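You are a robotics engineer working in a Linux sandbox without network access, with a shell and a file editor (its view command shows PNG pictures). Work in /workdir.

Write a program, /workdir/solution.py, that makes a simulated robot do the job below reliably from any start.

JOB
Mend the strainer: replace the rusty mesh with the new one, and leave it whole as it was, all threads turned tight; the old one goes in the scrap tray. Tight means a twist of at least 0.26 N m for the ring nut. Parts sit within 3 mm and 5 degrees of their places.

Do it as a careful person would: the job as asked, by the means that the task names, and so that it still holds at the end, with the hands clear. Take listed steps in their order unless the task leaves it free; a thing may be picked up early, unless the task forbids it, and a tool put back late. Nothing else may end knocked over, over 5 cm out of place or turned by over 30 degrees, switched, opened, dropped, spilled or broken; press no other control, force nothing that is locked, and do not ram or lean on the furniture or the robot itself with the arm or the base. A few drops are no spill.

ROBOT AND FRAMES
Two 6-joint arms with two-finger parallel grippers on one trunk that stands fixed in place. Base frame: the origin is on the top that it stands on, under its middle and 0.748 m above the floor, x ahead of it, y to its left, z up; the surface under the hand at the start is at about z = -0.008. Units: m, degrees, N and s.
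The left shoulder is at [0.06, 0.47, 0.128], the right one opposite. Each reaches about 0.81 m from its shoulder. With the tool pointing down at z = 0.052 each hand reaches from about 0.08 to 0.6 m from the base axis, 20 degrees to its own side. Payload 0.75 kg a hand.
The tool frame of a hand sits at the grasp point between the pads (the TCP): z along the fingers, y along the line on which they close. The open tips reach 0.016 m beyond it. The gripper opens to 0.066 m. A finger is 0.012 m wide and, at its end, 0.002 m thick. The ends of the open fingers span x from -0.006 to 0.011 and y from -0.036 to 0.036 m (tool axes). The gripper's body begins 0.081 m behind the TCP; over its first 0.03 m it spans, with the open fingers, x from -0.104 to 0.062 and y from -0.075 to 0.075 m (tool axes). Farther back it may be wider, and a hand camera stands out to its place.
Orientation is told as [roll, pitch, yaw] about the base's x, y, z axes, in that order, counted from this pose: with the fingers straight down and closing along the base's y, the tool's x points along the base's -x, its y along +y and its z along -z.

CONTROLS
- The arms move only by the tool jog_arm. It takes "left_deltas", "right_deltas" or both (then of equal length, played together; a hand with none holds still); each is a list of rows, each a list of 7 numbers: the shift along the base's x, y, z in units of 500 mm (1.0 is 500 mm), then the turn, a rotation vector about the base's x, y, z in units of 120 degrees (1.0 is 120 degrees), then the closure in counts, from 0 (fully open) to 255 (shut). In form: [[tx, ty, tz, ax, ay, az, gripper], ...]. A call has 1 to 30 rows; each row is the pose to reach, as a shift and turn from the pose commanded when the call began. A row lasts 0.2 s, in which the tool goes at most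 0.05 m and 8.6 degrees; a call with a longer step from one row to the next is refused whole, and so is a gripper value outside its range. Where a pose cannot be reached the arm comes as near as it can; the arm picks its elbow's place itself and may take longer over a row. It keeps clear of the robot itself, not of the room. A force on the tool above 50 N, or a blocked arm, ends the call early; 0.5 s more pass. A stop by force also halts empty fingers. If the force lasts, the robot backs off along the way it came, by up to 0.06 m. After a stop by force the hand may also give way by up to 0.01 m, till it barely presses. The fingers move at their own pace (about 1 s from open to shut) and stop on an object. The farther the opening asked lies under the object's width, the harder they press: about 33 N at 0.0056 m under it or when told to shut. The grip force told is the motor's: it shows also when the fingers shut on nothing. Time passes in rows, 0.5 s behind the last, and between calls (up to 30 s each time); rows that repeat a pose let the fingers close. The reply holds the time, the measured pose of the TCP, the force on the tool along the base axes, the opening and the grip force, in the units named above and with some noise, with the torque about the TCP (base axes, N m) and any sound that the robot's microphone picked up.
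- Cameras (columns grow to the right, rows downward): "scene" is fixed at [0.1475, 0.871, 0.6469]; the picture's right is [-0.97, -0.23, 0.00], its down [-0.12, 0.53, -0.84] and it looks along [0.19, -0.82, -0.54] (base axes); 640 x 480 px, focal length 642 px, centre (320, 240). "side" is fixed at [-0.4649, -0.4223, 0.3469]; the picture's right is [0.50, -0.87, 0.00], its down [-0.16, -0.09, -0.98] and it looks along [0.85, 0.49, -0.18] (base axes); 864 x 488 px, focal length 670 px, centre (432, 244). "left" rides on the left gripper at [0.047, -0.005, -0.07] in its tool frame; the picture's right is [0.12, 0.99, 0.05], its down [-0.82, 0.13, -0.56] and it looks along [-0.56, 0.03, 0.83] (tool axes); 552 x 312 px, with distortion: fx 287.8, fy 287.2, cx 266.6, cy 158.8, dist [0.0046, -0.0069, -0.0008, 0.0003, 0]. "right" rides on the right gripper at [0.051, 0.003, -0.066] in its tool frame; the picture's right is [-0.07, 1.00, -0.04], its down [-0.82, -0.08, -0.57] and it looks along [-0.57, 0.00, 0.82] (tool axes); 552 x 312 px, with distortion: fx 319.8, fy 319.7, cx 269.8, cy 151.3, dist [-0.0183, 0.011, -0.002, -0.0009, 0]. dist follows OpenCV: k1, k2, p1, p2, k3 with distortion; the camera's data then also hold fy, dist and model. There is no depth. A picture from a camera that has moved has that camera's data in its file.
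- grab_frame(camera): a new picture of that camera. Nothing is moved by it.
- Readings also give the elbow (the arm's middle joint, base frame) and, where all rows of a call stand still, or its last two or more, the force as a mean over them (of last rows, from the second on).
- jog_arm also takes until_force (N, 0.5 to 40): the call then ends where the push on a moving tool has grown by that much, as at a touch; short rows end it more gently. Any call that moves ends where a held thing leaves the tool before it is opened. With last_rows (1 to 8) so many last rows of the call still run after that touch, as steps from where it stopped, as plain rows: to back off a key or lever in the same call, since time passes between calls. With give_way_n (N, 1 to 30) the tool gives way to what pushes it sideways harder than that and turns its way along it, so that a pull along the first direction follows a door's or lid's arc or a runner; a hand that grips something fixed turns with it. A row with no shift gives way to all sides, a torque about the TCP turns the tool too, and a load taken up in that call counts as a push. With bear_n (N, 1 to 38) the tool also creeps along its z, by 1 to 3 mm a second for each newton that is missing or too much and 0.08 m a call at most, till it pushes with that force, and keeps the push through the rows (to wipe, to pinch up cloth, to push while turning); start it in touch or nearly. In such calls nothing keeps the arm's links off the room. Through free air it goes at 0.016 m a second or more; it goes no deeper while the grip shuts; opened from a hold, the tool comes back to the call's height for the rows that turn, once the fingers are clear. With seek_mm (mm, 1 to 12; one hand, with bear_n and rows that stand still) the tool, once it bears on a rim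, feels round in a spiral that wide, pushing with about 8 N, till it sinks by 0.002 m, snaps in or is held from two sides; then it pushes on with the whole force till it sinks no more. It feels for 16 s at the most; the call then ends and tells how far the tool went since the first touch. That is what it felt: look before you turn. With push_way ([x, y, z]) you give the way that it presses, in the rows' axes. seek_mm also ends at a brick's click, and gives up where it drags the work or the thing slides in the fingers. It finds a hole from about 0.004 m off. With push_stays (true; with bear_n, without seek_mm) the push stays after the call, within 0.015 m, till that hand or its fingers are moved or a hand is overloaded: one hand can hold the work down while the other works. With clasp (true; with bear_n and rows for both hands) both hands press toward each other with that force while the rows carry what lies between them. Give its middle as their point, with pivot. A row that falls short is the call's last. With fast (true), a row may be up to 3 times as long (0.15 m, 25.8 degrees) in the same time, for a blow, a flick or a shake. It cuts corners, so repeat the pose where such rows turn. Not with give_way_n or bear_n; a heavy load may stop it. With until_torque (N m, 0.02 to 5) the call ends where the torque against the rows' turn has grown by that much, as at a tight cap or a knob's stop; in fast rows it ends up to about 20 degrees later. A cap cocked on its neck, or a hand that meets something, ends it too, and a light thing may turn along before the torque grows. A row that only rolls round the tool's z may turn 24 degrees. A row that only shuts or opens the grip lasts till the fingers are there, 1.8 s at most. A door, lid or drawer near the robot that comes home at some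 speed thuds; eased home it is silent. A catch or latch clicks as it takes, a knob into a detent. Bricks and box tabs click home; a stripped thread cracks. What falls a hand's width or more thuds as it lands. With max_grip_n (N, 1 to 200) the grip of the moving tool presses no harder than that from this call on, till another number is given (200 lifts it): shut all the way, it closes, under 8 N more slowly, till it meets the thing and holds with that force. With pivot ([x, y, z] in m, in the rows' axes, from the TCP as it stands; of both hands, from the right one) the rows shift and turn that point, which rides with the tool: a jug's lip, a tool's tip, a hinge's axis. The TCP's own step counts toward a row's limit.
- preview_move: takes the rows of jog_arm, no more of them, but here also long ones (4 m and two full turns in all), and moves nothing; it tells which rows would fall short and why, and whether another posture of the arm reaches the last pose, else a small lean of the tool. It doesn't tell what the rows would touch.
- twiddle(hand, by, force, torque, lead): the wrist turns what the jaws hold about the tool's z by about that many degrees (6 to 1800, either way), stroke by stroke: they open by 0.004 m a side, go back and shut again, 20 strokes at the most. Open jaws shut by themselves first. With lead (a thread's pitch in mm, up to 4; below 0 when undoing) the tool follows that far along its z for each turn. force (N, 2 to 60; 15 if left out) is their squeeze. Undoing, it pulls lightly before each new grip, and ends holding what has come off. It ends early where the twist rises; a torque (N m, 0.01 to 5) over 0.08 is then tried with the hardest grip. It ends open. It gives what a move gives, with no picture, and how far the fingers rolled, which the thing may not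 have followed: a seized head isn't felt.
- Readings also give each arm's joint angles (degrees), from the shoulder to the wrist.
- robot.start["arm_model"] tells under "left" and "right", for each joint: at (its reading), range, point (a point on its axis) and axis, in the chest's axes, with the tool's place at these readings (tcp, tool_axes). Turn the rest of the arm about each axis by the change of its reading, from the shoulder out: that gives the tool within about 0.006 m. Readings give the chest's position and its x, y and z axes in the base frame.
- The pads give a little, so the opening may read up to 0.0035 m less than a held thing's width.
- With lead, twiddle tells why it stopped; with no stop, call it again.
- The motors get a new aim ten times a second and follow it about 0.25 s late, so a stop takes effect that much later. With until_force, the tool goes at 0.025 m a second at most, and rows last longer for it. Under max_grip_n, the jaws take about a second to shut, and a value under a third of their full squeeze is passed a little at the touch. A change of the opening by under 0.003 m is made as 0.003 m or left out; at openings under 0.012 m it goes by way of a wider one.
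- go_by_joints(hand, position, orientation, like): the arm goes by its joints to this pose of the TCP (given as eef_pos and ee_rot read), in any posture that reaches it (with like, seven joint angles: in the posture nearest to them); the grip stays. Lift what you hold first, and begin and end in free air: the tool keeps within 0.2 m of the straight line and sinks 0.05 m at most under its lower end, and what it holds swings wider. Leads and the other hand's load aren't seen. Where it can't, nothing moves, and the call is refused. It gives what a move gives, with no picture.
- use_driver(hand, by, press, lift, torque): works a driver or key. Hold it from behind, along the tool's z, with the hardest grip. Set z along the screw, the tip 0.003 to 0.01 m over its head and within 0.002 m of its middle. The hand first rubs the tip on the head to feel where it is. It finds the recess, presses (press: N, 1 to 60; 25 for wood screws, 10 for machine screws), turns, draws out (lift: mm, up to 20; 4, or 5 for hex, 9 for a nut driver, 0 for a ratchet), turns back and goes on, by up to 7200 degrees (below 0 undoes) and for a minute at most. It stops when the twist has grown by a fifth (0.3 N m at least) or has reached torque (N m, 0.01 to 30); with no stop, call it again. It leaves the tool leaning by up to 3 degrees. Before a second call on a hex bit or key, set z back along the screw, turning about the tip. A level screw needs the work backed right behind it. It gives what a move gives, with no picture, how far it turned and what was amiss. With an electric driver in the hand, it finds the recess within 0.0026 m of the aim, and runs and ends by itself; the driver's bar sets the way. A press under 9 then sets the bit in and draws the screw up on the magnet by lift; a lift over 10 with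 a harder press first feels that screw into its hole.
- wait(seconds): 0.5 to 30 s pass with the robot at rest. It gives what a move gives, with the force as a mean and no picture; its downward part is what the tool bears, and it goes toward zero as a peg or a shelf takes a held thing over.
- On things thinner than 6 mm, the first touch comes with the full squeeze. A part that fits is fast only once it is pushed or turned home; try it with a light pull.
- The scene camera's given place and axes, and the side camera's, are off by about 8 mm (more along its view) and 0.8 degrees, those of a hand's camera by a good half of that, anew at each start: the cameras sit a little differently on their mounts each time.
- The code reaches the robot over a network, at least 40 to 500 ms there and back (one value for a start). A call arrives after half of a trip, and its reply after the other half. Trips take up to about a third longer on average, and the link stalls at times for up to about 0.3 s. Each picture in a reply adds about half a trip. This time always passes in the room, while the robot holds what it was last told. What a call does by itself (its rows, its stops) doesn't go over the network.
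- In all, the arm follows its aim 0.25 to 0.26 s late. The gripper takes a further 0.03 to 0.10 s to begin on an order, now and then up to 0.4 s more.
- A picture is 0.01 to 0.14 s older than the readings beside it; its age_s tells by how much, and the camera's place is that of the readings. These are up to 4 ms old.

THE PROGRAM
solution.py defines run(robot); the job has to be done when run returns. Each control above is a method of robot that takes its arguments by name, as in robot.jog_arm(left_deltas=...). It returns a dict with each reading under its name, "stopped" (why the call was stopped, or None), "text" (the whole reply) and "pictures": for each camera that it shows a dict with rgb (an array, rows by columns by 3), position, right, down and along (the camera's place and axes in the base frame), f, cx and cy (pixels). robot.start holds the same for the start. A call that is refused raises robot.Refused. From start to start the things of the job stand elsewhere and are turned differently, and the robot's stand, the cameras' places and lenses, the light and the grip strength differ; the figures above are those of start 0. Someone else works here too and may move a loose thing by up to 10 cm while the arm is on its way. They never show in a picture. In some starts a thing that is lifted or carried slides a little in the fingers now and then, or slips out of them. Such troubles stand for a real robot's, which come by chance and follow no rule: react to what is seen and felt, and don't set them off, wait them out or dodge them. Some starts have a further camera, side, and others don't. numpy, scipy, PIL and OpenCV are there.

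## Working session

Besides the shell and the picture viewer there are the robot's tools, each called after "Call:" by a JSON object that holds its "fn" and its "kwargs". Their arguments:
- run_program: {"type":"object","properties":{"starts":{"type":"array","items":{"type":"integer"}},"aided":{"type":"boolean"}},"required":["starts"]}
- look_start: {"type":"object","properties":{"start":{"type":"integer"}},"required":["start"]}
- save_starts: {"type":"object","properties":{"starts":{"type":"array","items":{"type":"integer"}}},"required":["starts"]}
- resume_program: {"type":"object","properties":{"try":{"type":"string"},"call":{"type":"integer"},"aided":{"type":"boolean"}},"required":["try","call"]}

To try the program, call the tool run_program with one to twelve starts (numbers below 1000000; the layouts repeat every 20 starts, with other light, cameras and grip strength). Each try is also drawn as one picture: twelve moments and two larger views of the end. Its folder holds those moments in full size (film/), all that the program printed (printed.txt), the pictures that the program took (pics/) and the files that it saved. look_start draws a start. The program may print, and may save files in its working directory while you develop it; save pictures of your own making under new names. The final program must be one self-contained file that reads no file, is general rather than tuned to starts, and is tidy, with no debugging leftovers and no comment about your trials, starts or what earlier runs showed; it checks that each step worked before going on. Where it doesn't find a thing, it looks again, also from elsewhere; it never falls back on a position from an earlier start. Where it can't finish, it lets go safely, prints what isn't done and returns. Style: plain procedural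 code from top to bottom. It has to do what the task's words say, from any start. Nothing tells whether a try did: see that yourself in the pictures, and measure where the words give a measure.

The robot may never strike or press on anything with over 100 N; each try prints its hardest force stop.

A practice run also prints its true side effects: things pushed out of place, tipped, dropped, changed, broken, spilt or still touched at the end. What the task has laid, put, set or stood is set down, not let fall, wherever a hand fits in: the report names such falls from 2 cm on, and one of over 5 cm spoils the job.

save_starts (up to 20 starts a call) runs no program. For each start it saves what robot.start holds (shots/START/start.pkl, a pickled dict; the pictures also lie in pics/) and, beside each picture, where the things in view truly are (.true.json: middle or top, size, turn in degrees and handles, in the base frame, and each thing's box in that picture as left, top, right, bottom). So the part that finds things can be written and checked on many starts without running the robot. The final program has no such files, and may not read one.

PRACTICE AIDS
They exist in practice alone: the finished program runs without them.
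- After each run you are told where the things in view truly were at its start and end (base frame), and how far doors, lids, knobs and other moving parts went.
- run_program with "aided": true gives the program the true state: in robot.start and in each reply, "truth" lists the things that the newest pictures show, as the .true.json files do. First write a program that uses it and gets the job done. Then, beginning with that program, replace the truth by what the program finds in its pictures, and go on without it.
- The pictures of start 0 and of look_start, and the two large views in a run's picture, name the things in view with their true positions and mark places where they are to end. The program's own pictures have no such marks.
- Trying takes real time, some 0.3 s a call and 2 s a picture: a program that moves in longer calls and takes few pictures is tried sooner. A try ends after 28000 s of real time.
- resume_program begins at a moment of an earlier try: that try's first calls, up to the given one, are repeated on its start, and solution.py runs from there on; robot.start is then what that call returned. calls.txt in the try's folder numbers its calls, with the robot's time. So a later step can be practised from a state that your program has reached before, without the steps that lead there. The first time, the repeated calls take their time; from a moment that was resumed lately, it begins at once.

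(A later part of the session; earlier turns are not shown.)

Call:
{"fn": "run_program", "kwargs": {"starts": [220,222,226,230,234,236,238,289], "aided": true}}

```text
start 220: the program ran to its end; ended at 832 s after 501 calls; force stops 0; side effects: none; picture: runs/048_start220/film.png
truly, at the start (base frame, m): new mesh middle [0.179, -0.057, 0.028], turned 170.0 degrees; swirl plug middle [0.251, 0.028, 0.104], turned -91.0 degrees; strainer bowl middle [0.251, 0.028, 0.098], turned -91.0 degrees; ring nut middle [0.251, 0.028, 0.057], turned -91.0 degrees; drain knob middle [0.251, 0.028, 0.142], turned -91.0 degrees; rusty mesh middle [0.251, 0.028, 0.074], turned -91.0 degrees; scrap top [0.351, -0.157, 0.004], turned 83.0 degrees; scrap tray middle [0.351, -0.157, 0.011], turned 83.0 degrees; strainer head middle [0.251, 0.028, 0.03], turned -91.0 degrees; strainer board middle [0.312, 0.033, -0.004], turned -95.0 degrees; teal t-shirt middle [0.581, -0.168, 0.024], its own corners (two of the hem, then the upper outer ends) [[0.66, -0.171, -0.006], [0.587, -0.172, -0.006], [0.541, -0.065, -0.007], [0.628, -0.249, -0.007]], the middle of its top edge [0.499, -0.137, -0.003], 20% lying open; strainer leaflet middle [0.627, 0.222, 0.125], turned -100.0 degrees; folded teal t-shirt middle [0.517, -0.446, 0.028], turned 85.0 degrees
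truly, at the end (base frame, m): new mesh middle [0.254, 0.031, 0.074], turned 100.0 degrees; swirl plug middle [0.254, 0.031, 0.104], turned -89.0 degrees; strainer bowl middle [0.253, 0.032, 0.098], turned -85.0 degrees; ring nut middle [0.254, 0.031, 0.063], turned -15.0 degrees; drain knob middle [0.253, 0.032, 0.142], turned -85.0 degrees; rusty mesh middle [0.349, -0.155, 0.032], turned 137.0 degrees; scrap top [0.351, -0.157, 0.004], turned 83.0 degrees; strainer head middle [0.254, 0.031, 0.03], turned -85.0 degrees; strainer board middle [0.312, 0.033, -0.004], turned -95.0 degrees; scrap tray middle [0.351, -0.157, 0.011], turned 83.0 degrees; folded teal t-shirt middle [0.517, -0.446, 0.028], turned 85.0 degrees; teal t-shirt middle [0.581, -0.168, 0.024], its own corners (two of the hem, then the upper outer ends) [[0.66, -0.171, -0.006], [0.587, -0.172, -0.006], [0.541, -0.065, -0.007], [0.628, -0.249, -0.007]], the middle of its top edge [0.499, -0.137, -0.003], 20% lying open; folded teal t-shirt middle [0.516, -0.441, 0.006], turned 84.0 degrees; linen tray middle [0.517, -0.443, -0.002], turned 85.0 degrees; strainer leaflet middle [0.627, 0.222, 0.125], turned -100.0 degrees
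Trouble plan {'heads': {8, 0, 2}, 'n': 0, 'take': {'new mesh': True, 'bowl': False}, 'tray': False, 'drop': {np.str_('none')}}
Trouble INJ head [-1.  29.1  0. ] open_up/unscrew/straddle
Trouble INJ head [-55.6  28.2   0. ] draw_plug/lift_off
Trouble: the strainer is not where it was.
Trouble INJ new mesh [-45.7  47.2   0. ]
Trouble: the new mesh is not where it was.
END  steps 10 t 831.4 L 101 M 398

start 222: the program ran to its end; ended at 663 s after 521 calls; force stops 0; side effects: none; picture: runs/048_start222/film.png
truly, at the start (base frame, m): new mesh middle [0.145, 0.042, 0.03], turned 1.0 degrees; swirl plug middle [0.199, -0.047, 0.106], turned -109.0 degrees; strainer bowl middle [0.199, -0.047, 0.1], turned -109.0 degrees; ring nut middle [0.199, -0.047, 0.059], turned -109.0 degrees; drain knob middle [0.199, -0.047, 0.143], turned -109.0 degrees; rusty mesh middle [0.199, -0.047, 0.076], turned -109.0 degrees; scrap top [0.24, -0.184, 0.006], turned 173.0 degrees; scrap tray middle [0.24, -0.184, 0.013], turned 173.0 degrees; teal t-shirt middle [0.516, -0.253, 0.026], its own corners (two of the hem, then the upper outer ends) [[0.595, -0.262, -0.004], [0.522, -0.258, -0.004], [0.484, -0.148, -0.005], [0.556, -0.338, -0.005]], the middle of its top edge [0.437, -0.216, -0.001], 20% lying open; strainer head middle [0.199, -0.047, 0.032], turned -109.0 degrees; folded teal t-shirt middle [0.43, -0.526, 0.029], turned 81.0 degrees; strainer board middle [0.263, -0.032, -0.002], turned -100.0 degrees; folded teal t-shirt middle [0.43, -0.52, 0.008], turned 79.0 degrees; linen tray middle [0.431, -0.523, 0.0], turned 80.0 degrees
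truly, at the end (base frame, m): new mesh middle [0.197, -0.05, 0.076], turned -111.0 degrees; swirl plug middle [0.197, -0.051, 0.106], turned -169.0 degrees; strainer bowl middle [0.197, -0.051, 0.1], turned -111.0 degrees; ring nut middle [0.198, -0.051, 0.065], turned -59.0 degrees; drain knob middle [0.197, -0.051, 0.143], turned -111.0 degrees; rusty mesh middle [0.238, -0.149, 0.034], turned 149.0 degrees; scrap top [0.24, -0.184, 0.006], turned 173.0 degrees; strainer head middle [0.198, -0.051, 0.032], turned -108.0 degrees; strainer board middle [0.263, -0.033, -0.002], turned -100.0 degrees; scrap tray middle [0.24, -0.184, 0.013], turned 173.0 degrees; teal t-shirt middle [0.516, -0.253, 0.026], its own corners (two of the hem, then the upper outer ends) [[0.595, -0.262, -0.004], [0.522, -0.258, -0.004], [0.484, -0.148, -0.005], [0.556, -0.338, -0.005]], the middle of its top edge [0.437, -0.216, -0.001], 20% lying open; strainer leaflet middle [0.582, 0.11, 0.127], turned -103.0 degrees
Trouble plan {'heads': {8, 2, 7}, 'n': 0, 'take': {'new mesh': False, 'bowl': True}, 'tray': True, 'drop': {np.str_('none')}}
Trouble INJ head [-45.4   7.3   0. ] draw_plug/lift_off
Trouble: the strainer is not where it was.
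Trouble INJ tray [ 0.6 26.5  0. ]
Trouble INJ bowl [-26.   -0.2   0. ]
Trouble INJ head [56.4 61.7  0. ] fit_bowl/fit_part/seat
Trouble: the strainer is not where it was.
Trouble INJ head [-59.3  39.9   0. ] fit_bowl/fit_part/seat
Trouble: the strainer is not where it was.
END  steps 10 t 662.7 L 105 M 413

start 226: the program ran to its end; ended at 568 s after 403 calls; force stops 0; side effects: none; picture: runs/048_start226/film.png
truly, at the start (base frame, m): new mesh middle [0.178, -0.024, 0.031], turned -104.0 degrees; swirl plug middle [0.236, 0.073, 0.107], turned -76.0 degrees; strainer bowl middle [0.236, 0.073, 0.101], turned -76.0 degrees; ring nut middle [0.236, 0.073, 0.06], turned -76.0 degrees; drain knob middle [0.236, 0.073, 0.145], turned -76.0 degrees; rusty mesh middle [0.236, 0.073, 0.077], turned -76.0 degrees; scrap top [0.267, -0.151, 0.007], turned 50.0 degrees; scrap tray middle [0.267, -0.151, 0.014], turned 50.0 degrees; strainer head middle [0.236, 0.073, 0.033], turned -76.0 degrees; strainer board middle [0.292, 0.062, -0.001], turned -90.0 degrees; strainer leaflet middle [0.592, 0.289, 0.128], turned -93.0 degrees; teal t-shirt middle [0.58, -0.11, 0.027], its own corners (two of the hem, then the upper outer ends) [[0.659, -0.105, -0.003], [0.587, -0.114, -0.003], [0.53, -0.012, -0.004], [0.636, -0.186, -0.004]], the middle of its top edge [0.496, -0.088, 0.0], 20% lying open
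truly, at the end (base frame, m): new mesh middle [0.329, -0.016, 0.031], turned -136.0 degrees; swirl plug middle [0.331, 0.157, 0.014], turned -128.0 degrees; strainer bowl middle [0.231, 0.221, 0.051], turned 139.0 degrees; ring nut middle [0.232, 0.222, 0.013], turned -164.0 degrees; drain knob middle [0.231, 0.221, 0.095], turned 139.0 degrees; rusty mesh middle [0.274, -0.106, 0.035], turned 156.0 degrees; scrap top [0.267, -0.15, 0.007], turned 50.0 degrees; scrap tray middle [0.267, -0.15, 0.014], turned 50.0 degrees; strainer head middle [0.231, 0.076, 0.033], turned -79.0 degrees; strainer board middle [0.291, 0.062, -0.001], turned -90.0 degrees; folded teal t-shirt middle [0.546, -0.394, 0.03], turned 91.0 degrees; folded teal t-shirt middle [0.544, -0.389, 0.009], turned 90.0 degrees; strainer leaflet middle [0.592, 0.289, 0.128], turned -93.0 degrees; linen tray middle [0.546, -0.391, 0.001], turned 90.0 degrees
Trouble plan {'heads': {8, 5, 6}, 'n': 0, 'take': {'new mesh': False, 'bowl': True}, 'tray': True, 'drop': {np.str_('new mesh')}}
Trouble INJ tray [ 6.4 38.5  0. ]
Trouble INJ drop new mesh [170.4 -18.7  75.5]
Trouble: injected loss.
Trouble: a pose is out of reach.
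Trouble: a pose is out of reach.
Trouble INJ head [-70.2  24.4   0. ] fit_part/seat
Trouble: a pose is out of reach.
Trouble INJ head [-60.5   4.5   0. ] fit_part/seat
Trouble: a pose is out of reach.
Not done: fit the new mesh.
Not done: fit the plug.
Not done: press the plug home.
Not done: fit the bowl.
Not done: tighten the ring nut. steps 7 t 568.1 L 82 M 316

start 230: the program ran to its end; ended at 268 s after 200 calls; force stops 0; side effects: none; picture: runs/048_start230/film.png
truly, at the start (base frame, m): new mesh middle [0.241, -0.088, 0.026], turned 146.0 degrees; swirl plug middle [0.22, 0.069, 0.102], turned -92.0 degrees; strainer bowl middle [0.22, 0.069, 0.096], turned -92.0 degrees; ring nut middle [0.22, 0.069, 0.054], turned -92.0 degrees; drain knob middle [0.22, 0.069, 0.139], turned -92.0 degrees; rusty mesh middle [0.22, 0.069, 0.072], turned -92.0 degrees; scrap top [0.351, -0.09, 0.002], turned -129.0 degrees; scrap tray middle [0.351, -0.09, 0.009], turned -129.0 degrees; strainer head middle [0.22, 0.069, 0.028], turned -92.0 degrees; strainer board middle [0.274, 0.079, -0.006], turned -82.0 degrees; strainer leaflet middle [0.512, 0.371, 0.123], turned -78.0 degrees; teal t-shirt middle [0.583, -0.054, 0.022], its own corners (two of the hem, then the upper outer ends) [[0.661, -0.038, -0.009], [0.59, -0.056, -0.009], [0.52, 0.037, -0.009], [0.648, -0.122, -0.009]], the middle of its top edge [0.497, -0.043, -0.005], 20% lying open
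truly, at the end (base frame, m): new mesh middle [0.241, -0.088, 0.026], turned 146.0 degrees; swirl plug middle [0.22, 0.069, 0.102], turned -92.0 degrees; strainer bowl middle [0.22, 0.069, 0.096], turned -92.0 degrees; ring nut middle [0.22, 0.069, 0.054], turned -92.0 degrees; drain knob middle [0.22, 0.069, 0.139], turned -92.0 degrees; rusty mesh middle [0.22, 0.069, 0.072], turned -92.0 degrees; scrap top [0.351, -0.09, 0.002], turned -129.0 degrees; strainer leaflet middle [0.512, 0.371, 0.123], turned -78.0 degrees; strainer head middle [0.22, 0.069, 0.028], turned -92.0 degrees; strainer board middle [0.274, 0.079, -0.006], turned -82.0 degrees; scrap tray middle [0.351, -0.09, 0.009], turned -129.0 degrees; folded teal t-shirt middle [0.586, -0.34, 0.025], turned 99.0 degrees; folded teal t-shirt middle [0.584, -0.335, 0.004], turned 97.0 degrees
Trouble plan {'heads': {3, 4, 6}, 'n': 0, 'take': {'new mesh': False, 'bowl': False}, 'tray': False, 'drop': {np.str_('old mesh')}}
Trouble: the scrap tray is nowhere to be seen.
Trouble: the scrap tray is nowhere to be seen.
Trouble: the scrap tray is nowhere to be seen.
Trouble: the scrap tray is nowhere to be seen.
Trouble: the scrap tray is nowhere to be seen.
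Not done: find the parts.
Not done: open the strainer.
Not done: draw the plug.
Not done: take the old mesh out.
Not done: put the old mesh in the tray.
Not done: fit the new mesh.
Not done: fit the plug.
Not done: press the plug home.
Not done: fit the bowl.
Not done: tighten the ring nut. steps 2 t 267.9 L 87 M 108

start 234: the program ran to its end; ended at 802 s after 565 calls; force stops 0; side effects: none; picture: runs/048_start234/film.png
truly, at the start (base frame, m): new mesh middle [0.189, -0.121, 0.029], turned -48.0 degrees; swirl plug middle [0.288, -0.043, 0.105], turned -100.0 degrees; strainer bowl middle [0.288, -0.043, 0.099], turned -100.0 degrees; ring nut middle [0.288, -0.043, 0.058], turned -100.0 degrees; drain knob middle [0.288, -0.043, 0.143], turned -100.0 degrees; rusty mesh middle [0.288, -0.043, 0.075], turned -100.0 degrees; scrap top [0.384, -0.211, 0.005], turned 159.0 degrees; strainer head middle [0.288, -0.043, 0.031], turned -100.0 degrees; strainer board middle [0.343, -0.019, -0.003], turned -93.0 degrees; scrap tray middle [0.384, -0.211, 0.012], turned 159.0 degrees; strainer leaflet middle [0.657, 0.209, 0.126], turned -94.0 degrees; teal t-shirt middle [0.619, -0.209, 0.025], its own corners (two of the hem, then the upper outer ends) [[0.698, -0.209, -0.005], [0.626, -0.213, -0.005], [0.576, -0.108, -0.006], [0.669, -0.289, -0.006]], the middle of its top edge [0.537, -0.182, -0.002], 20% lying open
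truly, at the end (base frame, m): new mesh middle [0.284, -0.05, 0.075], turned -22.0 degrees; swirl plug middle [0.272, 0.091, 0.012], turned -64.0 degrees; strainer bowl middle [0.247, -0.192, 0.049], turned 26.0 degrees; ring nut middle [0.248, -0.191, 0.011], turned 79.0 degrees; drain knob middle [0.247, -0.192, 0.093], turned 26.0 degrees; rusty mesh middle [0.382, -0.216, 0.033], turned -59.0 degrees; scrap top [0.383, -0.211, 0.005], turned 159.0 degrees; scrap tray middle [0.383, -0.211, 0.012], turned 159.0 degrees; strainer head middle [0.284, -0.049, 0.031], turned -97.0 degrees; strainer board middle [0.342, -0.02, -0.003], turned -93.0 degrees; folded teal t-shirt middle [0.566, -0.491, 0.028], turned 87.0 degrees
Trouble plan {'heads': {8, 3, 7}, 'n': 0, 'take': {'new mesh': True, 'bowl': True}, 'tray': False, 'drop': {np.str_('old mesh')}}
Trouble INJ drop old mesh [ 368.7 -112.4  108.2]
Trouble: injected loss.
Trouble INJ new mesh [-29.9  37.7   0. ]
Trouble: the new mesh is not where it was.
Trouble INJ head [-50.8  50.3   0. ] fit_part/seat
Trouble: the strainer is not where it was.
Trouble: a pose is out of reach.
Trouble: a pose is out of reach.
Trouble INJ head [17.7 27.4  0. ] fit_part/seat
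Trouble: a pose is out of reach.
Trouble INJ head [ -8.9 -28.8   0. ] fit_part/seat
Trouble: a pose is out of reach.
Trouble: a pose is out of reach.
Not done: fit the plug.
Not done: press the plug home.
Not done: fit the bowl.
Not done: tighten the ring nut. steps 8 t 802.1 L 133 M 424

start 236: the program ran to its end; ended at 689 s after 485 calls; force stops 0; side effects: none; picture: runs/048_start236/film.png
truly, at the start (base frame, m): new mesh middle [0.137, 0.047, 0.028], turned 162.0 degrees; swirl plug middle [0.204, 0.078, 0.105], turned -79.0 degrees; strainer bowl middle [0.204, 0.078, 0.098], turned -79.0 degrees; ring nut middle [0.204, 0.078, 0.057], turned -79.0 degrees; drain knob middle [0.204, 0.078, 0.142], turned -79.0 degrees; rusty mesh middle [0.204, 0.078, 0.074], turned -79.0 degrees; scrap top [0.274, -0.08, 0.005], turned -174.0 degrees; scrap tray middle [0.274, -0.08, 0.012], turned -174.0 degrees; strainer head middle [0.204, 0.078, 0.031], turned -79.0 degrees; strainer board middle [0.267, 0.091, -0.003], turned -79.0 degrees; strainer leaflet middle [0.499, 0.396, 0.125], turned -73.0 degrees; teal t-shirt middle [0.582, -0.027, 0.025], its own corners (two of the hem, then the upper outer ends) [[0.659, -0.008, -0.006], [0.589, -0.03, -0.006], [0.515, 0.06, -0.006], [0.65, -0.093, -0.006]], the middle of its top edge [0.495, -0.02, -0.002], 20% lying open
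truly, at the end (base frame, m): new mesh middle [0.198, 0.084, 0.074], turned 137.0 degrees; swirl plug middle [0.198, 0.084, 0.105], turned -84.0 degrees; strainer bowl middle [0.198, 0.085, 0.098], turned -71.0 degrees; ring nut middle [0.198, 0.084, 0.063], turned 1.0 degrees; drain knob middle [0.198, 0.085, 0.142], turned -71.0 degrees; rusty mesh middle [0.241, -0.084, 0.032], turned 155.0 degrees; scrap top [0.274, -0.08, 0.005], turned -174.0 degrees; strainer head middle [0.198, 0.084, 0.031], turned -80.0 degrees; strainer board middle [0.267, 0.091, -0.003], turned -79.0 degrees; scrap tray middle [0.274, -0.08, 0.012], turned -174.0 degrees; teal t-shirt middle [0.582, -0.027, 0.025], its own corners (two of the hem, then the upper outer ends) [[0.659, -0.008, -0.006], [0.589, -0.03, -0.006], [0.515, 0.06, -0.006], [0.65, -0.093, -0.006]], the middle of its top edge [0.495, -0.02, -0.002], 20% lying open; strainer leaflet middle [0.499, 0.396, 0.125], turned -73.0 degrees; folded teal t-shirt middle [0.598, -0.313, 0.028], turned 101.0 degrees
Trouble plan {'heads': {8, 0, 7}, 'n': 0, 'take': {'new mesh': True, 'bowl': True}, 'tray': True, 'drop': {np.str_('none')}}
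Trouble INJ head [-36.9  65.3   0. ] open_up/unscrew/straddle
Trouble: the strainer is not where it was.
Trouble INJ tray [-28.7  -8.1   0. ]
Trouble INJ new mesh [ -7.8 -29.1   0. ]
Trouble: the new mesh is not where it was.
Trouble INJ bowl [25.4 -2.8  0. ]
Trouble INJ head [-22.6 -18.7   0. ] fit_bowl/fit_part/seat
END  steps 10 t 688.5 L 106 M 377

start 238: the program ran to its end; ended at 767 s after 461 calls; force stops 0; side effects: none; picture: runs/048_start238/film.png
truly, at the start (base frame, m): new mesh middle [0.184, -0.182, 0.028], turned -75.0 degrees; swirl plug middle [0.217, 0.046, 0.104], turned -85.0 degrees; strainer bowl middle [0.217, 0.046, 0.098], turned -85.0 degrees; ring nut middle [0.217, 0.046, 0.057], turned -85.0 degrees; drain knob middle [0.217, 0.046, 0.141], turned -85.0 degrees; rusty mesh middle [0.217, 0.046, 0.074], turned -85.0 degrees; scrap top [0.336, -0.107, 0.004], turned -130.0 degrees; scrap tray middle [0.336, -0.107, 0.011], turned -130.0 degrees; strainer head middle [0.217, 0.046, 0.03], turned -85.0 degrees; strainer board middle [0.273, 0.041, -0.004], turned -87.0 degrees; strainer leaflet middle [0.544, 0.291, 0.125], turned -86.0 degrees; teal t-shirt middle [0.568, -0.12, 0.024], its own corners (two of the hem, then the upper outer ends) [[0.646, -0.112, -0.006], [0.575, -0.123, -0.007], [0.514, -0.024, -0.007], [0.626, -0.195, -0.007]], the middle of its top edge [0.483, -0.101, -0.003], 20% lying open
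truly, at the end (base frame, m): new mesh middle [0.221, 0.055, 0.074], turned -135.0 degrees; swirl plug middle [0.221, 0.054, 0.104], turned -82.0 degrees; strainer bowl middle [0.219, 0.211, 0.048], turned -119.0 degrees; ring nut middle [0.22, 0.211, 0.01], turned -75.0 degrees; drain knob middle [0.219, 0.211, 0.091], turned -114.0 degrees; rusty mesh middle [0.339, -0.096, 0.032], turned -160.0 degrees; scrap top [0.336, -0.106, 0.004], turned -130.0 degrees; scrap tray middle [0.336, -0.106, 0.011], turned -130.0 degrees; strainer head middle [0.221, 0.054, 0.03], turned -82.0 degrees; strainer leaflet middle [0.544, 0.291, 0.125], turned -86.0 degrees; strainer board middle [0.273, 0.042, -0.004], turned -87.0 degrees; folded teal t-shirt middle [0.543, -0.405, 0.027], turned 93.0 degrees; folded teal t-shirt middle [0.542, -0.4, 0.006], turned 92.0 degrees; linen tray middle [0.543, -0.402, -0.002], turned 93.0 degrees
Trouble plan {'heads': {8, 4, 6}, 'n': 0, 'take': {'new mesh': True, 'bowl': False}, 'tray': True, 'drop': {np.str_('none')}}
Trouble INJ tray [-50.7  57.6   0. ]
Trouble: the old mesh has not been seen in the tray.
Trouble INJ new mesh [-22.3  43.7   0. ]
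Trouble: the new mesh is not where it was.
Trouble INJ head [22.   7.4  0. ] fit_part/seat
Trouble: the strainer is not where it was.
Trouble INJ head [-58.  -13.8   0. ] press_plug
Trouble: the strainer is not where it was.
Trouble: the strainer is not where it was.
Trouble INJ head [ 12.7 -64.1   0. ] press_plug
Trouble: the strainer is not where it was.
Trouble: the strainer is not where it was.
Trouble: the strainer is not where it was.
Not done: press the plug home.
Not done: fit the bowl.
Not done: tighten the ring nut. steps 9 t 766.9 L 100 M 353

start 289: the program ran to its end; ended at 932 s after 763 calls; force stops 0; side effects: none; picture: runs/048_start289/film.png
truly, at the start (base frame, m): new mesh middle [0.047, -0.105, 0.01], turned 78.0 degrees; swirl plug middle [0.21, 0.035, 0.11], turned -97.0 degrees; strainer bowl middle [0.21, 0.035, 0.103], turned -97.0 degrees; ring nut middle [0.21, 0.035, 0.062], turned -97.0 degrees; drain knob middle [0.21, 0.035, 0.147], turned -97.0 degrees; rusty mesh middle [0.21, 0.035, 0.079], turned -97.0 degrees; scrap top [0.235, -0.152, 0.01], turned 161.0 degrees; strainer head middle [0.21, 0.035, 0.036], turned -97.0 degrees; scrap tray middle [0.235, -0.152, 0.017], turned 161.0 degrees; strainer board middle [0.265, 0.021, 0.002], turned -103.0 degrees; teal t-shirt middle [0.505, -0.213, 0.03], its own corners (two of the hem, then the upper outer ends) [[0.583, -0.227, -0.001], [0.511, -0.218, -0.001], [0.479, -0.106, -0.001], [0.541, -0.301, -0.001]], the middle of its top edge [0.428, -0.172, 0.003], 20% lying open; strainer leaflet middle [0.582, 0.117, 0.13], turned -99.0 degrees; folded teal t-shirt middle [0.405, -0.482, 0.033], turned 78.0 degrees; folded teal t-shirt middle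 [0.405, -0.476, 0.012], turned 76.0 degrees; linen tray middle [0.406, -0.479, 0.004], turned 77.0 degrees
truly, at the end (base frame, m): new mesh middle [0.207, 0.047, 0.079], turned -51.0 degrees; swirl plug middle [0.208, 0.046, 0.11], turned -95.0 degrees; strainer bowl middle [0.207, 0.046, 0.103], turned -95.0 degrees; ring nut middle [0.208, 0.046, 0.068], turned 6.0 degrees; drain knob middle [0.207, 0.046, 0.147], turned -95.0 degrees; rusty mesh middle [0.234, -0.142, 0.037], turned 147.0 degrees; scrap top [0.235, -0.151, 0.01], turned 161.0 degrees; strainer head middle [0.208, 0.046, 0.036], turned -95.0 degrees; strainer board middle [0.265, 0.022, 0.002], turned -103.0 degrees; scrap tray middle [0.235, -0.151, 0.017], turned 161.0 degrees; folded teal t-shirt middle [0.405, -0.482, 0.033], turned 78.0 degrees; folded teal t-shirt middle [0.405, -0.476, 0.012], turned 76.0 degrees; linen tray middle [0.406, -0.479, 0.004], turned 77.0 degrees; strainer leaflet middle [0.582, 0.117, 0.13], turned -99.0 degrees; teal t-shirt middle [0.505, -0.213, 0.03], its own corners (two of the hem, then the upper outer ends) [[0.583, -0.227, -0.001], [0.511, -0.218, -0.001], [0.479, -0.106, -0.001], [0.541, -0.301, -0.001]], the middle of its top edge [0.428, -0.172, 0.003], 20% lying open
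Trouble plan {'heads': {0, 2, 7}, 'n': 0, 'take': {'new mesh': False, 'bowl': False}, 'tray': False, 'drop': {np.str_('none')}}
Trouble INJ head [-9.4 31.5  0. ] open_up/unscrew/straddle
Trouble: the strainer is not where it was.
Trouble INJ head [-52.6 -41.8   0. ] open_up/lift_off
Trouble: the strainer is not where it was.
Trouble INJ head [19.6 -3.   0. ] fit_part/seat
END  steps 10 t 932.2 L 151 M 610
```

```bash
cd /workdir && ls && wc -l v3/*.py && cat mk3.py ed.py && cat v3/a_motion.py
```

```text
__pycache__
bw.py
dev
ed.py
fg.py
fo.py
ga.py
ga2.py
ga3.py
ga4.py
ga5.py
ga6.py
ga7.py
ga8.py
ga9.py
gz.py
hd.py
js.py
kb.py
kd.py
ly.py
ly2.py
ly3.py
ly4.py
mk.sh
mk2.sh
mk3.py
mont.py
ob.py
pics
pol.py
res.py
rg.py
rr.py
rs.py
runs
see.py
shots
sl.py
sl2.py
sl3.py
solution.py
st.py
start0
tab.py
tp.py
tr.py
tw.py
v2
v3
v3_029
v3_033
v3_039
v3_042
v3_045
v3_knoboff
xp
xp_det.py
xp_det2.py
  328 v3/a_motion.py
  335 v3/b_vision.py
   41 v3/c_shapes.py
  120 v3/d_room.py
   56 v3/dbg.py
  325 v3/e_find.py
  265 v3/f_handle.py
  384 v3/g_job.py
   25 v3/pre.py
 1879 total
"""mk3.py [stop=N] [res=RUN:STEP] [final] [extra=FILE]"""
import sys,glob,pickle,base64,zlib,os,py_compile
a=dict((x.split('=')+[''])[:2] for x in sys.argv[1:])
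s=''.join(open(f).read() for f in sorted(glob.glob('/workdir/v3/[a-z]_*.py')))
if 'final' in a: s=''.join(l for l in s.splitlines(True) if '# DBG' not in l)
else:
    res=None
    if 'res' in a:
        run,i=a['res'].split(':'); i=int(i); d=glob.glob('/workdir/runs/%s'%run)[0]; l=pickle.load(open(d+'/steps.pkl','rb'))[i]
        res=(i,base64.b64encode(zlib.compress(pickle.dumps(dict(l['state'],reply=l['reply'])))).decode())
        c=[x.split() for x in open(d+'/calls.txt')]; c=min((x for x in c if x[0].isdigit()),key=lambda x:abs(float(x[1])-l['reply']['t']))
        print(os.path.basename(d),'call',c,l['name'],l['reply']['t'])
    s+='\nRESUME = %r\nSTOP = %s\n'%(res,a.get('stop',999))+open('/workdir/v3/dbg.py').read()
    if 'extra' in a: s+=open(a['extra']).read()
open('/workdir/solution.py','w').write(s); py_compile.compile('/workdir/solution.py')

def sub(f,a,b,n=1):
    f='/workdir/v3/'+[x for x in __import__('os').listdir('/workdir/v3') if x.startswith(f)][0]
    s=open(f).read(); assert s.count(a)==1 or (n==0 and a in s),(f,a,s.count(a)); open(f,'w').write(s.replace(a,b))
def fn(name,new):
    "replace a top-level function"
    import glob,re
    for f in glob.glob('/workdir/v3/[a-z]_*.py'):
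        s=open(f).read(); m=re.search(r'^def %s\(.*\n(?:(?:[ ].*)?\n)*'%name,s,re.M)
        if m:
            old=m.group(0); tail=old[len(old.rstrip('\n')):]
            open(f,'w').write(s[:m.start()]+(new.strip('\n')+tail if new.strip() else '')+s[m.end():]); return
    raise KeyError(name)
import types

import cv2
import numpy as np
from scipy.optimize import least_squares
from scipy.spatial.transform import Rotation

# Lengths are in millimetres and angles in degrees throughout.
HANDS = ("left", "right")
OTHER, SIDE = {"left": "right", "right": "left"}, {"left": 1, "right": -1}
JOINTS = [0, 1, 3, 4, 5, 6]
DOWN = np.diag([-1.0, 1.0, -1.0])
UP = np.array([0.0, 0.0, 1.0])
WRIST_REACH = 597.0
WIDE = 66.0

# A joint's aim leads its reading by its sag, and by its friction in the way that it runs.
SAG = np.array([0, -1.2, -0.46, 0, 0, 0])
FRICTION = np.array([0.12, 1.05, 0.32, 0.05, 0.13, 0.12])
STIFFNESS = np.array([750, 4600, 4000, 180, 650, 180])  # N mm for each degree of lead

S = types.SimpleNamespace()


class Trouble(Exception):
    """A step went wrong."""


# ---------------------------------------------------------------- geometry

def turn(vector):
    return Rotation.from_rotvec(vector, degrees=True).as_matrix()


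def turn_of(matrix):
    return Rotation.from_matrix(matrix).as_rotvec(degrees=True)


def about_z(angle):
    return turn([0, 0, angle])


def norm(vector):
    return float(np.linalg.norm(vector))


def wrap(angle, period=360):
    return (angle + period / 2) % period - period / 2


def bearing(vector):
    return float(np.degrees(np.arctan2(vector[1], vector[0])))


def spots_round(middle, circles, first=0.0):
    """Places on level circles (radius, count), each from this bearing on."""
    return [middle + radius * about_z(first + 360 * index / count)[:, 0] for radius, count in circles for index in range(count)]


def turn_onto(a, b):
    """The shortest turn that takes one direction to another."""
    axis = np.cross(a, b)
    return turn(axis * np.degrees(np.arctan2(norm(axis), a @ b)) / max(norm(axis), 1e-9))


def posture(yaw, tilt=0.0):
    """Tool axes: fingers down, tilted forward toward the yaw, with the camera behind them."""
    return about_z(yaw) @ turn([0, -tilt, 0]) @ DOWN


def yaw_of(R):
    return bearing(R[:, 1]) - 90


# ---------------------------------------------------------------- arm model

def arm_model(start, hand):
    data = start["arm_model"][hand]
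    chest = np.array(start["chest position"])
    axes = np.array(data["axis"])[JOINTS]
    return types.SimpleNamespace(
        at=np.array(data["at"])[JOINTS],
        points=(np.array(data["point"])[JOINTS] + chest) * 1000,
        axes=axes / np.linalg.norm(axes, axis=1)[:, None],
        tcp=(np.array(data["tcp"]) + chest) * 1000,
        tool=Rotation.from_matrix(np.array(data["tool_axes"]).T).as_matrix())


def forward(hand, angles):
    """Tool place, tool axes and Jacobian (per radian) at these joint angles."""
    arm = S.arm[hand]
    R, t, axes, points = np.eye(3), np.zeros(3), [], []
    for axis, point, step in zip(arm.axes, arm.points, turn(arm.axes * (angles - arm.at)[:, None])):
        axes.append(R @ axis)
        points.append(R @ point + t)
        t, R = t + R @ (point - step @ point), R @ step
    p = R @ arm.tcp + t
    return p, R @ arm.tool, np.hstack([np.cross(axes, p - np.array(points)), axes]).T


def inverse(hand, p, R, angles):
    angles = np.array(angles, float)
    weight = np.array([1, 1, 1, 1000, 1000, 1000.0])
    for _ in range(40):
        p0, R0, J = forward(hand, angles)
        error = np.r_[p - p0, np.radians(turn_of(R @ R0.T))] * weight
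        if np.abs(error).max() < 0.005:
            break
        J = J * weight[:, None]
        step = np.degrees(np.linalg.solve(J.T @ J + np.eye(6), J.T @ error))
        angles += step * min(1, 15 / max(np.abs(step).max(), 1e-9))
    return angles


def shoulder(hand):
    return S.arm[hand].points[1]


def outward(hand, p):
    return bearing(p - shoulder(hand))


def stretch(hand, p, R=DOWN):
    """Distance from the shoulder to the wrist with the tool at this pose."""
    arm = S.arm[hand]
    length = (arm.tcp - arm.points[4]) @ arm.tool[:, 2]
    return norm(p - length * R[:, 2] - shoulder(hand))


# ---------------------------------------------------------------- readings

def read_pose(hand):
    angles = S.reply[hand + "_ee_rot"]
    return np.array(S.reply[hand + "_eef_pos"]) * 1000, Rotation.from_euler("xyz", angles, degrees=True).as_matrix() @ DOWN


def read_joints(hand):
    return inverse(hand, *read_pose(hand), np.array(S.reply[hand + "_joint angles"])[JOINTS])


def place(hand):
    return read_pose(hand)[0]


def opening(hand):
    return S.reply[hand + "_width"] * 1000


def support(hand):
    """Upward force on the tool."""
    return S.reply[hand + "_contact_force"][2]


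def twist(hand):
    """Torque about the tool's axis, anticlockwise seen from above."""
    return -read_pose(hand)[1][:, 2] @ S.reply[hand + "_ft_torque"]


def wrist(hand):
    """How far the wrist is rolled from its middle, anticlockwise seen from above."""
    angles = read_joints(hand)
    return angles[5] * np.sign(forward(hand, angles)[2][5, 5])


def lean(hand, p):
    """How the hand truly leans from its reading; that swings with the arm."""
    swing = about_z(outward(hand, p))
    return swing @ S.lean[hand] @ swing.T


def as_true(hand, p, R):
    return lean(hand, p) @ R @ about_z(S.skew[hand])


def as_read(hand, p, R):
    return lean(hand, p).T @ R @ about_z(-S.skew[hand])


def tool_axes(hand):
    return as_true(hand, *read_pose(hand))


# ---------------------------------------------------------------- moving

def fell_short():
    return "out of reach" in S.reply["text"]


def lead(hand):
    angles = read_joints(hand)
    return inverse(hand, *S.aim[hand], angles) - angles


def play(hand, poses):
    """Aim the hand at these poses, one row each, and note how much of each joint's friction is taken up."""
    angles, extra = read_joints(hand), lead(hand)
    for first in range(0, len(poses), 30):
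        p0, R0 = S.aim[hand]
        part = poses[first:first + 30]
        rows = [[*((p - p0) / 500).tolist(), *(turn_of(R @ R0.T) / 120).tolist(), S.closure[hand]] for p, R in part]
        S.reply = S.robot.jog_arm(**{hand + "_deltas": rows})
        S.aim[hand] = part[-1]
        if S.reply["stopped"]:
            S.aim[hand] = forward(hand, read_joints(hand) + 0.3 * SAG)[:2]
            raise Trouble("the %s arm was stopped: %s" % (hand, S.reply["stopped"]))
        if fell_short():
            S.aim[hand] = forward(hand, read_joints(hand) + SAG + S.strain[hand])[:2]
            return
    run = read_joints(hand) - angles
    strained = np.clip(S.strain[hand] + lead(hand) - extra, -FRICTION, FRICTION)
    S.strain[hand] = np.where(np.abs(run) > np.maximum(0.07, FRICTION / 4), np.sign(run) * FRICTION, strained)


def glide(hand, p, R, step=30.0):
    """Go straight to a pose (R: true axes), giving each joint the lead that it needs."""
    p = np.array(p, float)
    R = as_read(hand, p, R)
    if stretch(hand, p, R) > WRIST_REACH:
        raise Trouble("a pose is out of reach")
    p0, R0 = read_pose(hand)
    swing = turn_of(R @ R0.T)
    count = int(max(1, np.ceil(norm(p - p0) / step), np.ceil(norm(swing) / 6)))
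    mark = angles = read_joints(hand)
    strain, aims = S.strain[hand], []
    for part in np.arange(1, count + 1) / count:
        before, angles = angles, inverse(hand, p0 + part * (p - p0), turn(part * swing) @ R0, angles)
        runs = np.abs(angles - mark) > 0.12
        strain, mark = np.where(runs, np.sign(angles - mark) * FRICTION, strain), np.where(runs, angles, mark)
        aims += [angles + SAG + strain] if aims else [before + SAG + strain, angles + SAG + strain]
    poses = [S.aim[hand]]
    for aim in aims:
        (pa, Ra), (pb, Rb, _) = poses[-1], forward(hand, aim)
        swing = turn_of(Rb @ Ra.T)
        count = int(max(1, np.ceil(norm(pb - pa) / 48), np.ceil(norm(swing) / 8.3)))
        poses += [(pa + part * (pb - pa), turn(part * swing) @ Ra) for part in np.arange(1, count + 1) / count]
    play(hand, poses[1:] + poses[-1:])
    S.strain[hand] = strain
    S.aim[hand] = forward(hand, read_joints(hand) + 0.88 * lead(hand) + 0.12 * (SAG + strain))[:2]


def tip(hand):
    """The point that has to be placed, in the tool's axes."""
    return S.held[hand].origin if S.held[hand] else np.zeros(3)


def miss(hand, p, R):
    return place(hand) - p + (tool_axes(hand) - R) @ tip(hand)


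def creep(hand, p, R):
    """One short step toward a pose; rather than reverse the sticky shoulder, the tool pitches a little."""
    angles = read_joints(hand)
    run = inverse(hand, p, as_read(hand, p, R), angles) - angles
    _, axes, J = forward(hand, angles)
    pitch = np.linalg.pinv(J) @ np.r_[np.cross(axes @ tip(hand), J[3:, 1]), J[3:, 1]]
    if abs(run[1]) < 0.6 * abs(pitch[1]) and np.sign(run[1]) * S.strain[hand][1] < FRICTION[1] / 2:
        run -= pitch * run[1] / pitch[1]
    uptake = np.where(np.abs(run) > 0.05, np.sign(run) * FRICTION - S.strain[hand], 0)
    play(hand, [forward(hand, angles + lead(hand) + run + uptake)[:2]] * 2)


def settle(hand, p, R, across=0.7, height=1.5):
    """Move until the reading is at the pose."""
    for _ in range(7):
        off, askew = miss(hand, p, R), norm(turn_of(tool_axes(hand) @ R.T))
        if norm(off[:2]) < across and abs(off[2]) < height and askew < 1:
            return
        if norm(off) > 8 or askew > 2.5 or abs(support(hand)) > 6:
            glide(hand, p, R, 10)
        else:
            creep(hand, p, R)


def nudge(hand, rise=0.0, rows=2):
    """Raise or lower the aim, whatever the tool meets."""
    p, R = S.aim[hand]
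    play(hand, [(p + rise * UP, R)] * rows)


def feel(hand, p, R, force, step=2.0):
    """Creep straight down to a place; tells whether this force held the tool up before it."""
    for _ in range(int((place(hand)[2] - p[2]) / step + force + 8)):
        height = place(hand)[2]
        if support(hand) > 5:
            nudge(hand, -max(1.5, (force - support(hand)) / 4))
        else:
            creep(hand, np.r_[p[:2], height - step], R)
        if place(hand)[2] < p[2]:
            return False
        if support(hand) > force + 8 * max(0, height - place(hand)[2] - 0.6):
            break
    return True


def ease(hand):
    """Stop pushing or pulling."""
    for _ in range(5):
        if abs(support(hand) - 1) > 3.5:
            nudge(hand, (support(hand) - 1) / 2.5)


def grip(hand, width):
    """Set the opening and read it; that reading, not a stop for a lost hold, tells what the fingers have met."""
    S.closure[hand] = int(round(255 * (1 - width / WIDE)))
    try:
        nudge(hand)
    except Trouble as trouble:
        if "left the tool" not in str(trouble):
            raise
        rest(hand)
    return opening(hand)


def rest(hand):
    """Aim the joints at where they are, so that the tool neither pushes nor creeps on."""
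    play(hand, [forward(hand, read_joints(hand) + SAG)[:2]])
    S.strain[hand] = np.zeros(6)


def roll(hand, angle, step=20.0, rise=0.0, press=0.0):
    """Turn the wrist alone, anticlockwise seen from above; first press straight down so many newtons harder."""
    angles = read_joints(hand)
    J = forward(hand, angles)[2]
    start = angles + lead(hand) - press * J[2] / STIFFNESS
    change = np.degrees(np.linalg.pinv(J)[:, 2] * rise)
    change[5] += angle * np.sign(J[5, 5])
    parts = np.linspace(0, 1, 1 + int(max(1, np.ceil(abs(angle) / step))))
    play(hand, [forward(hand, start + part * change)[:2] for part in parts])
```

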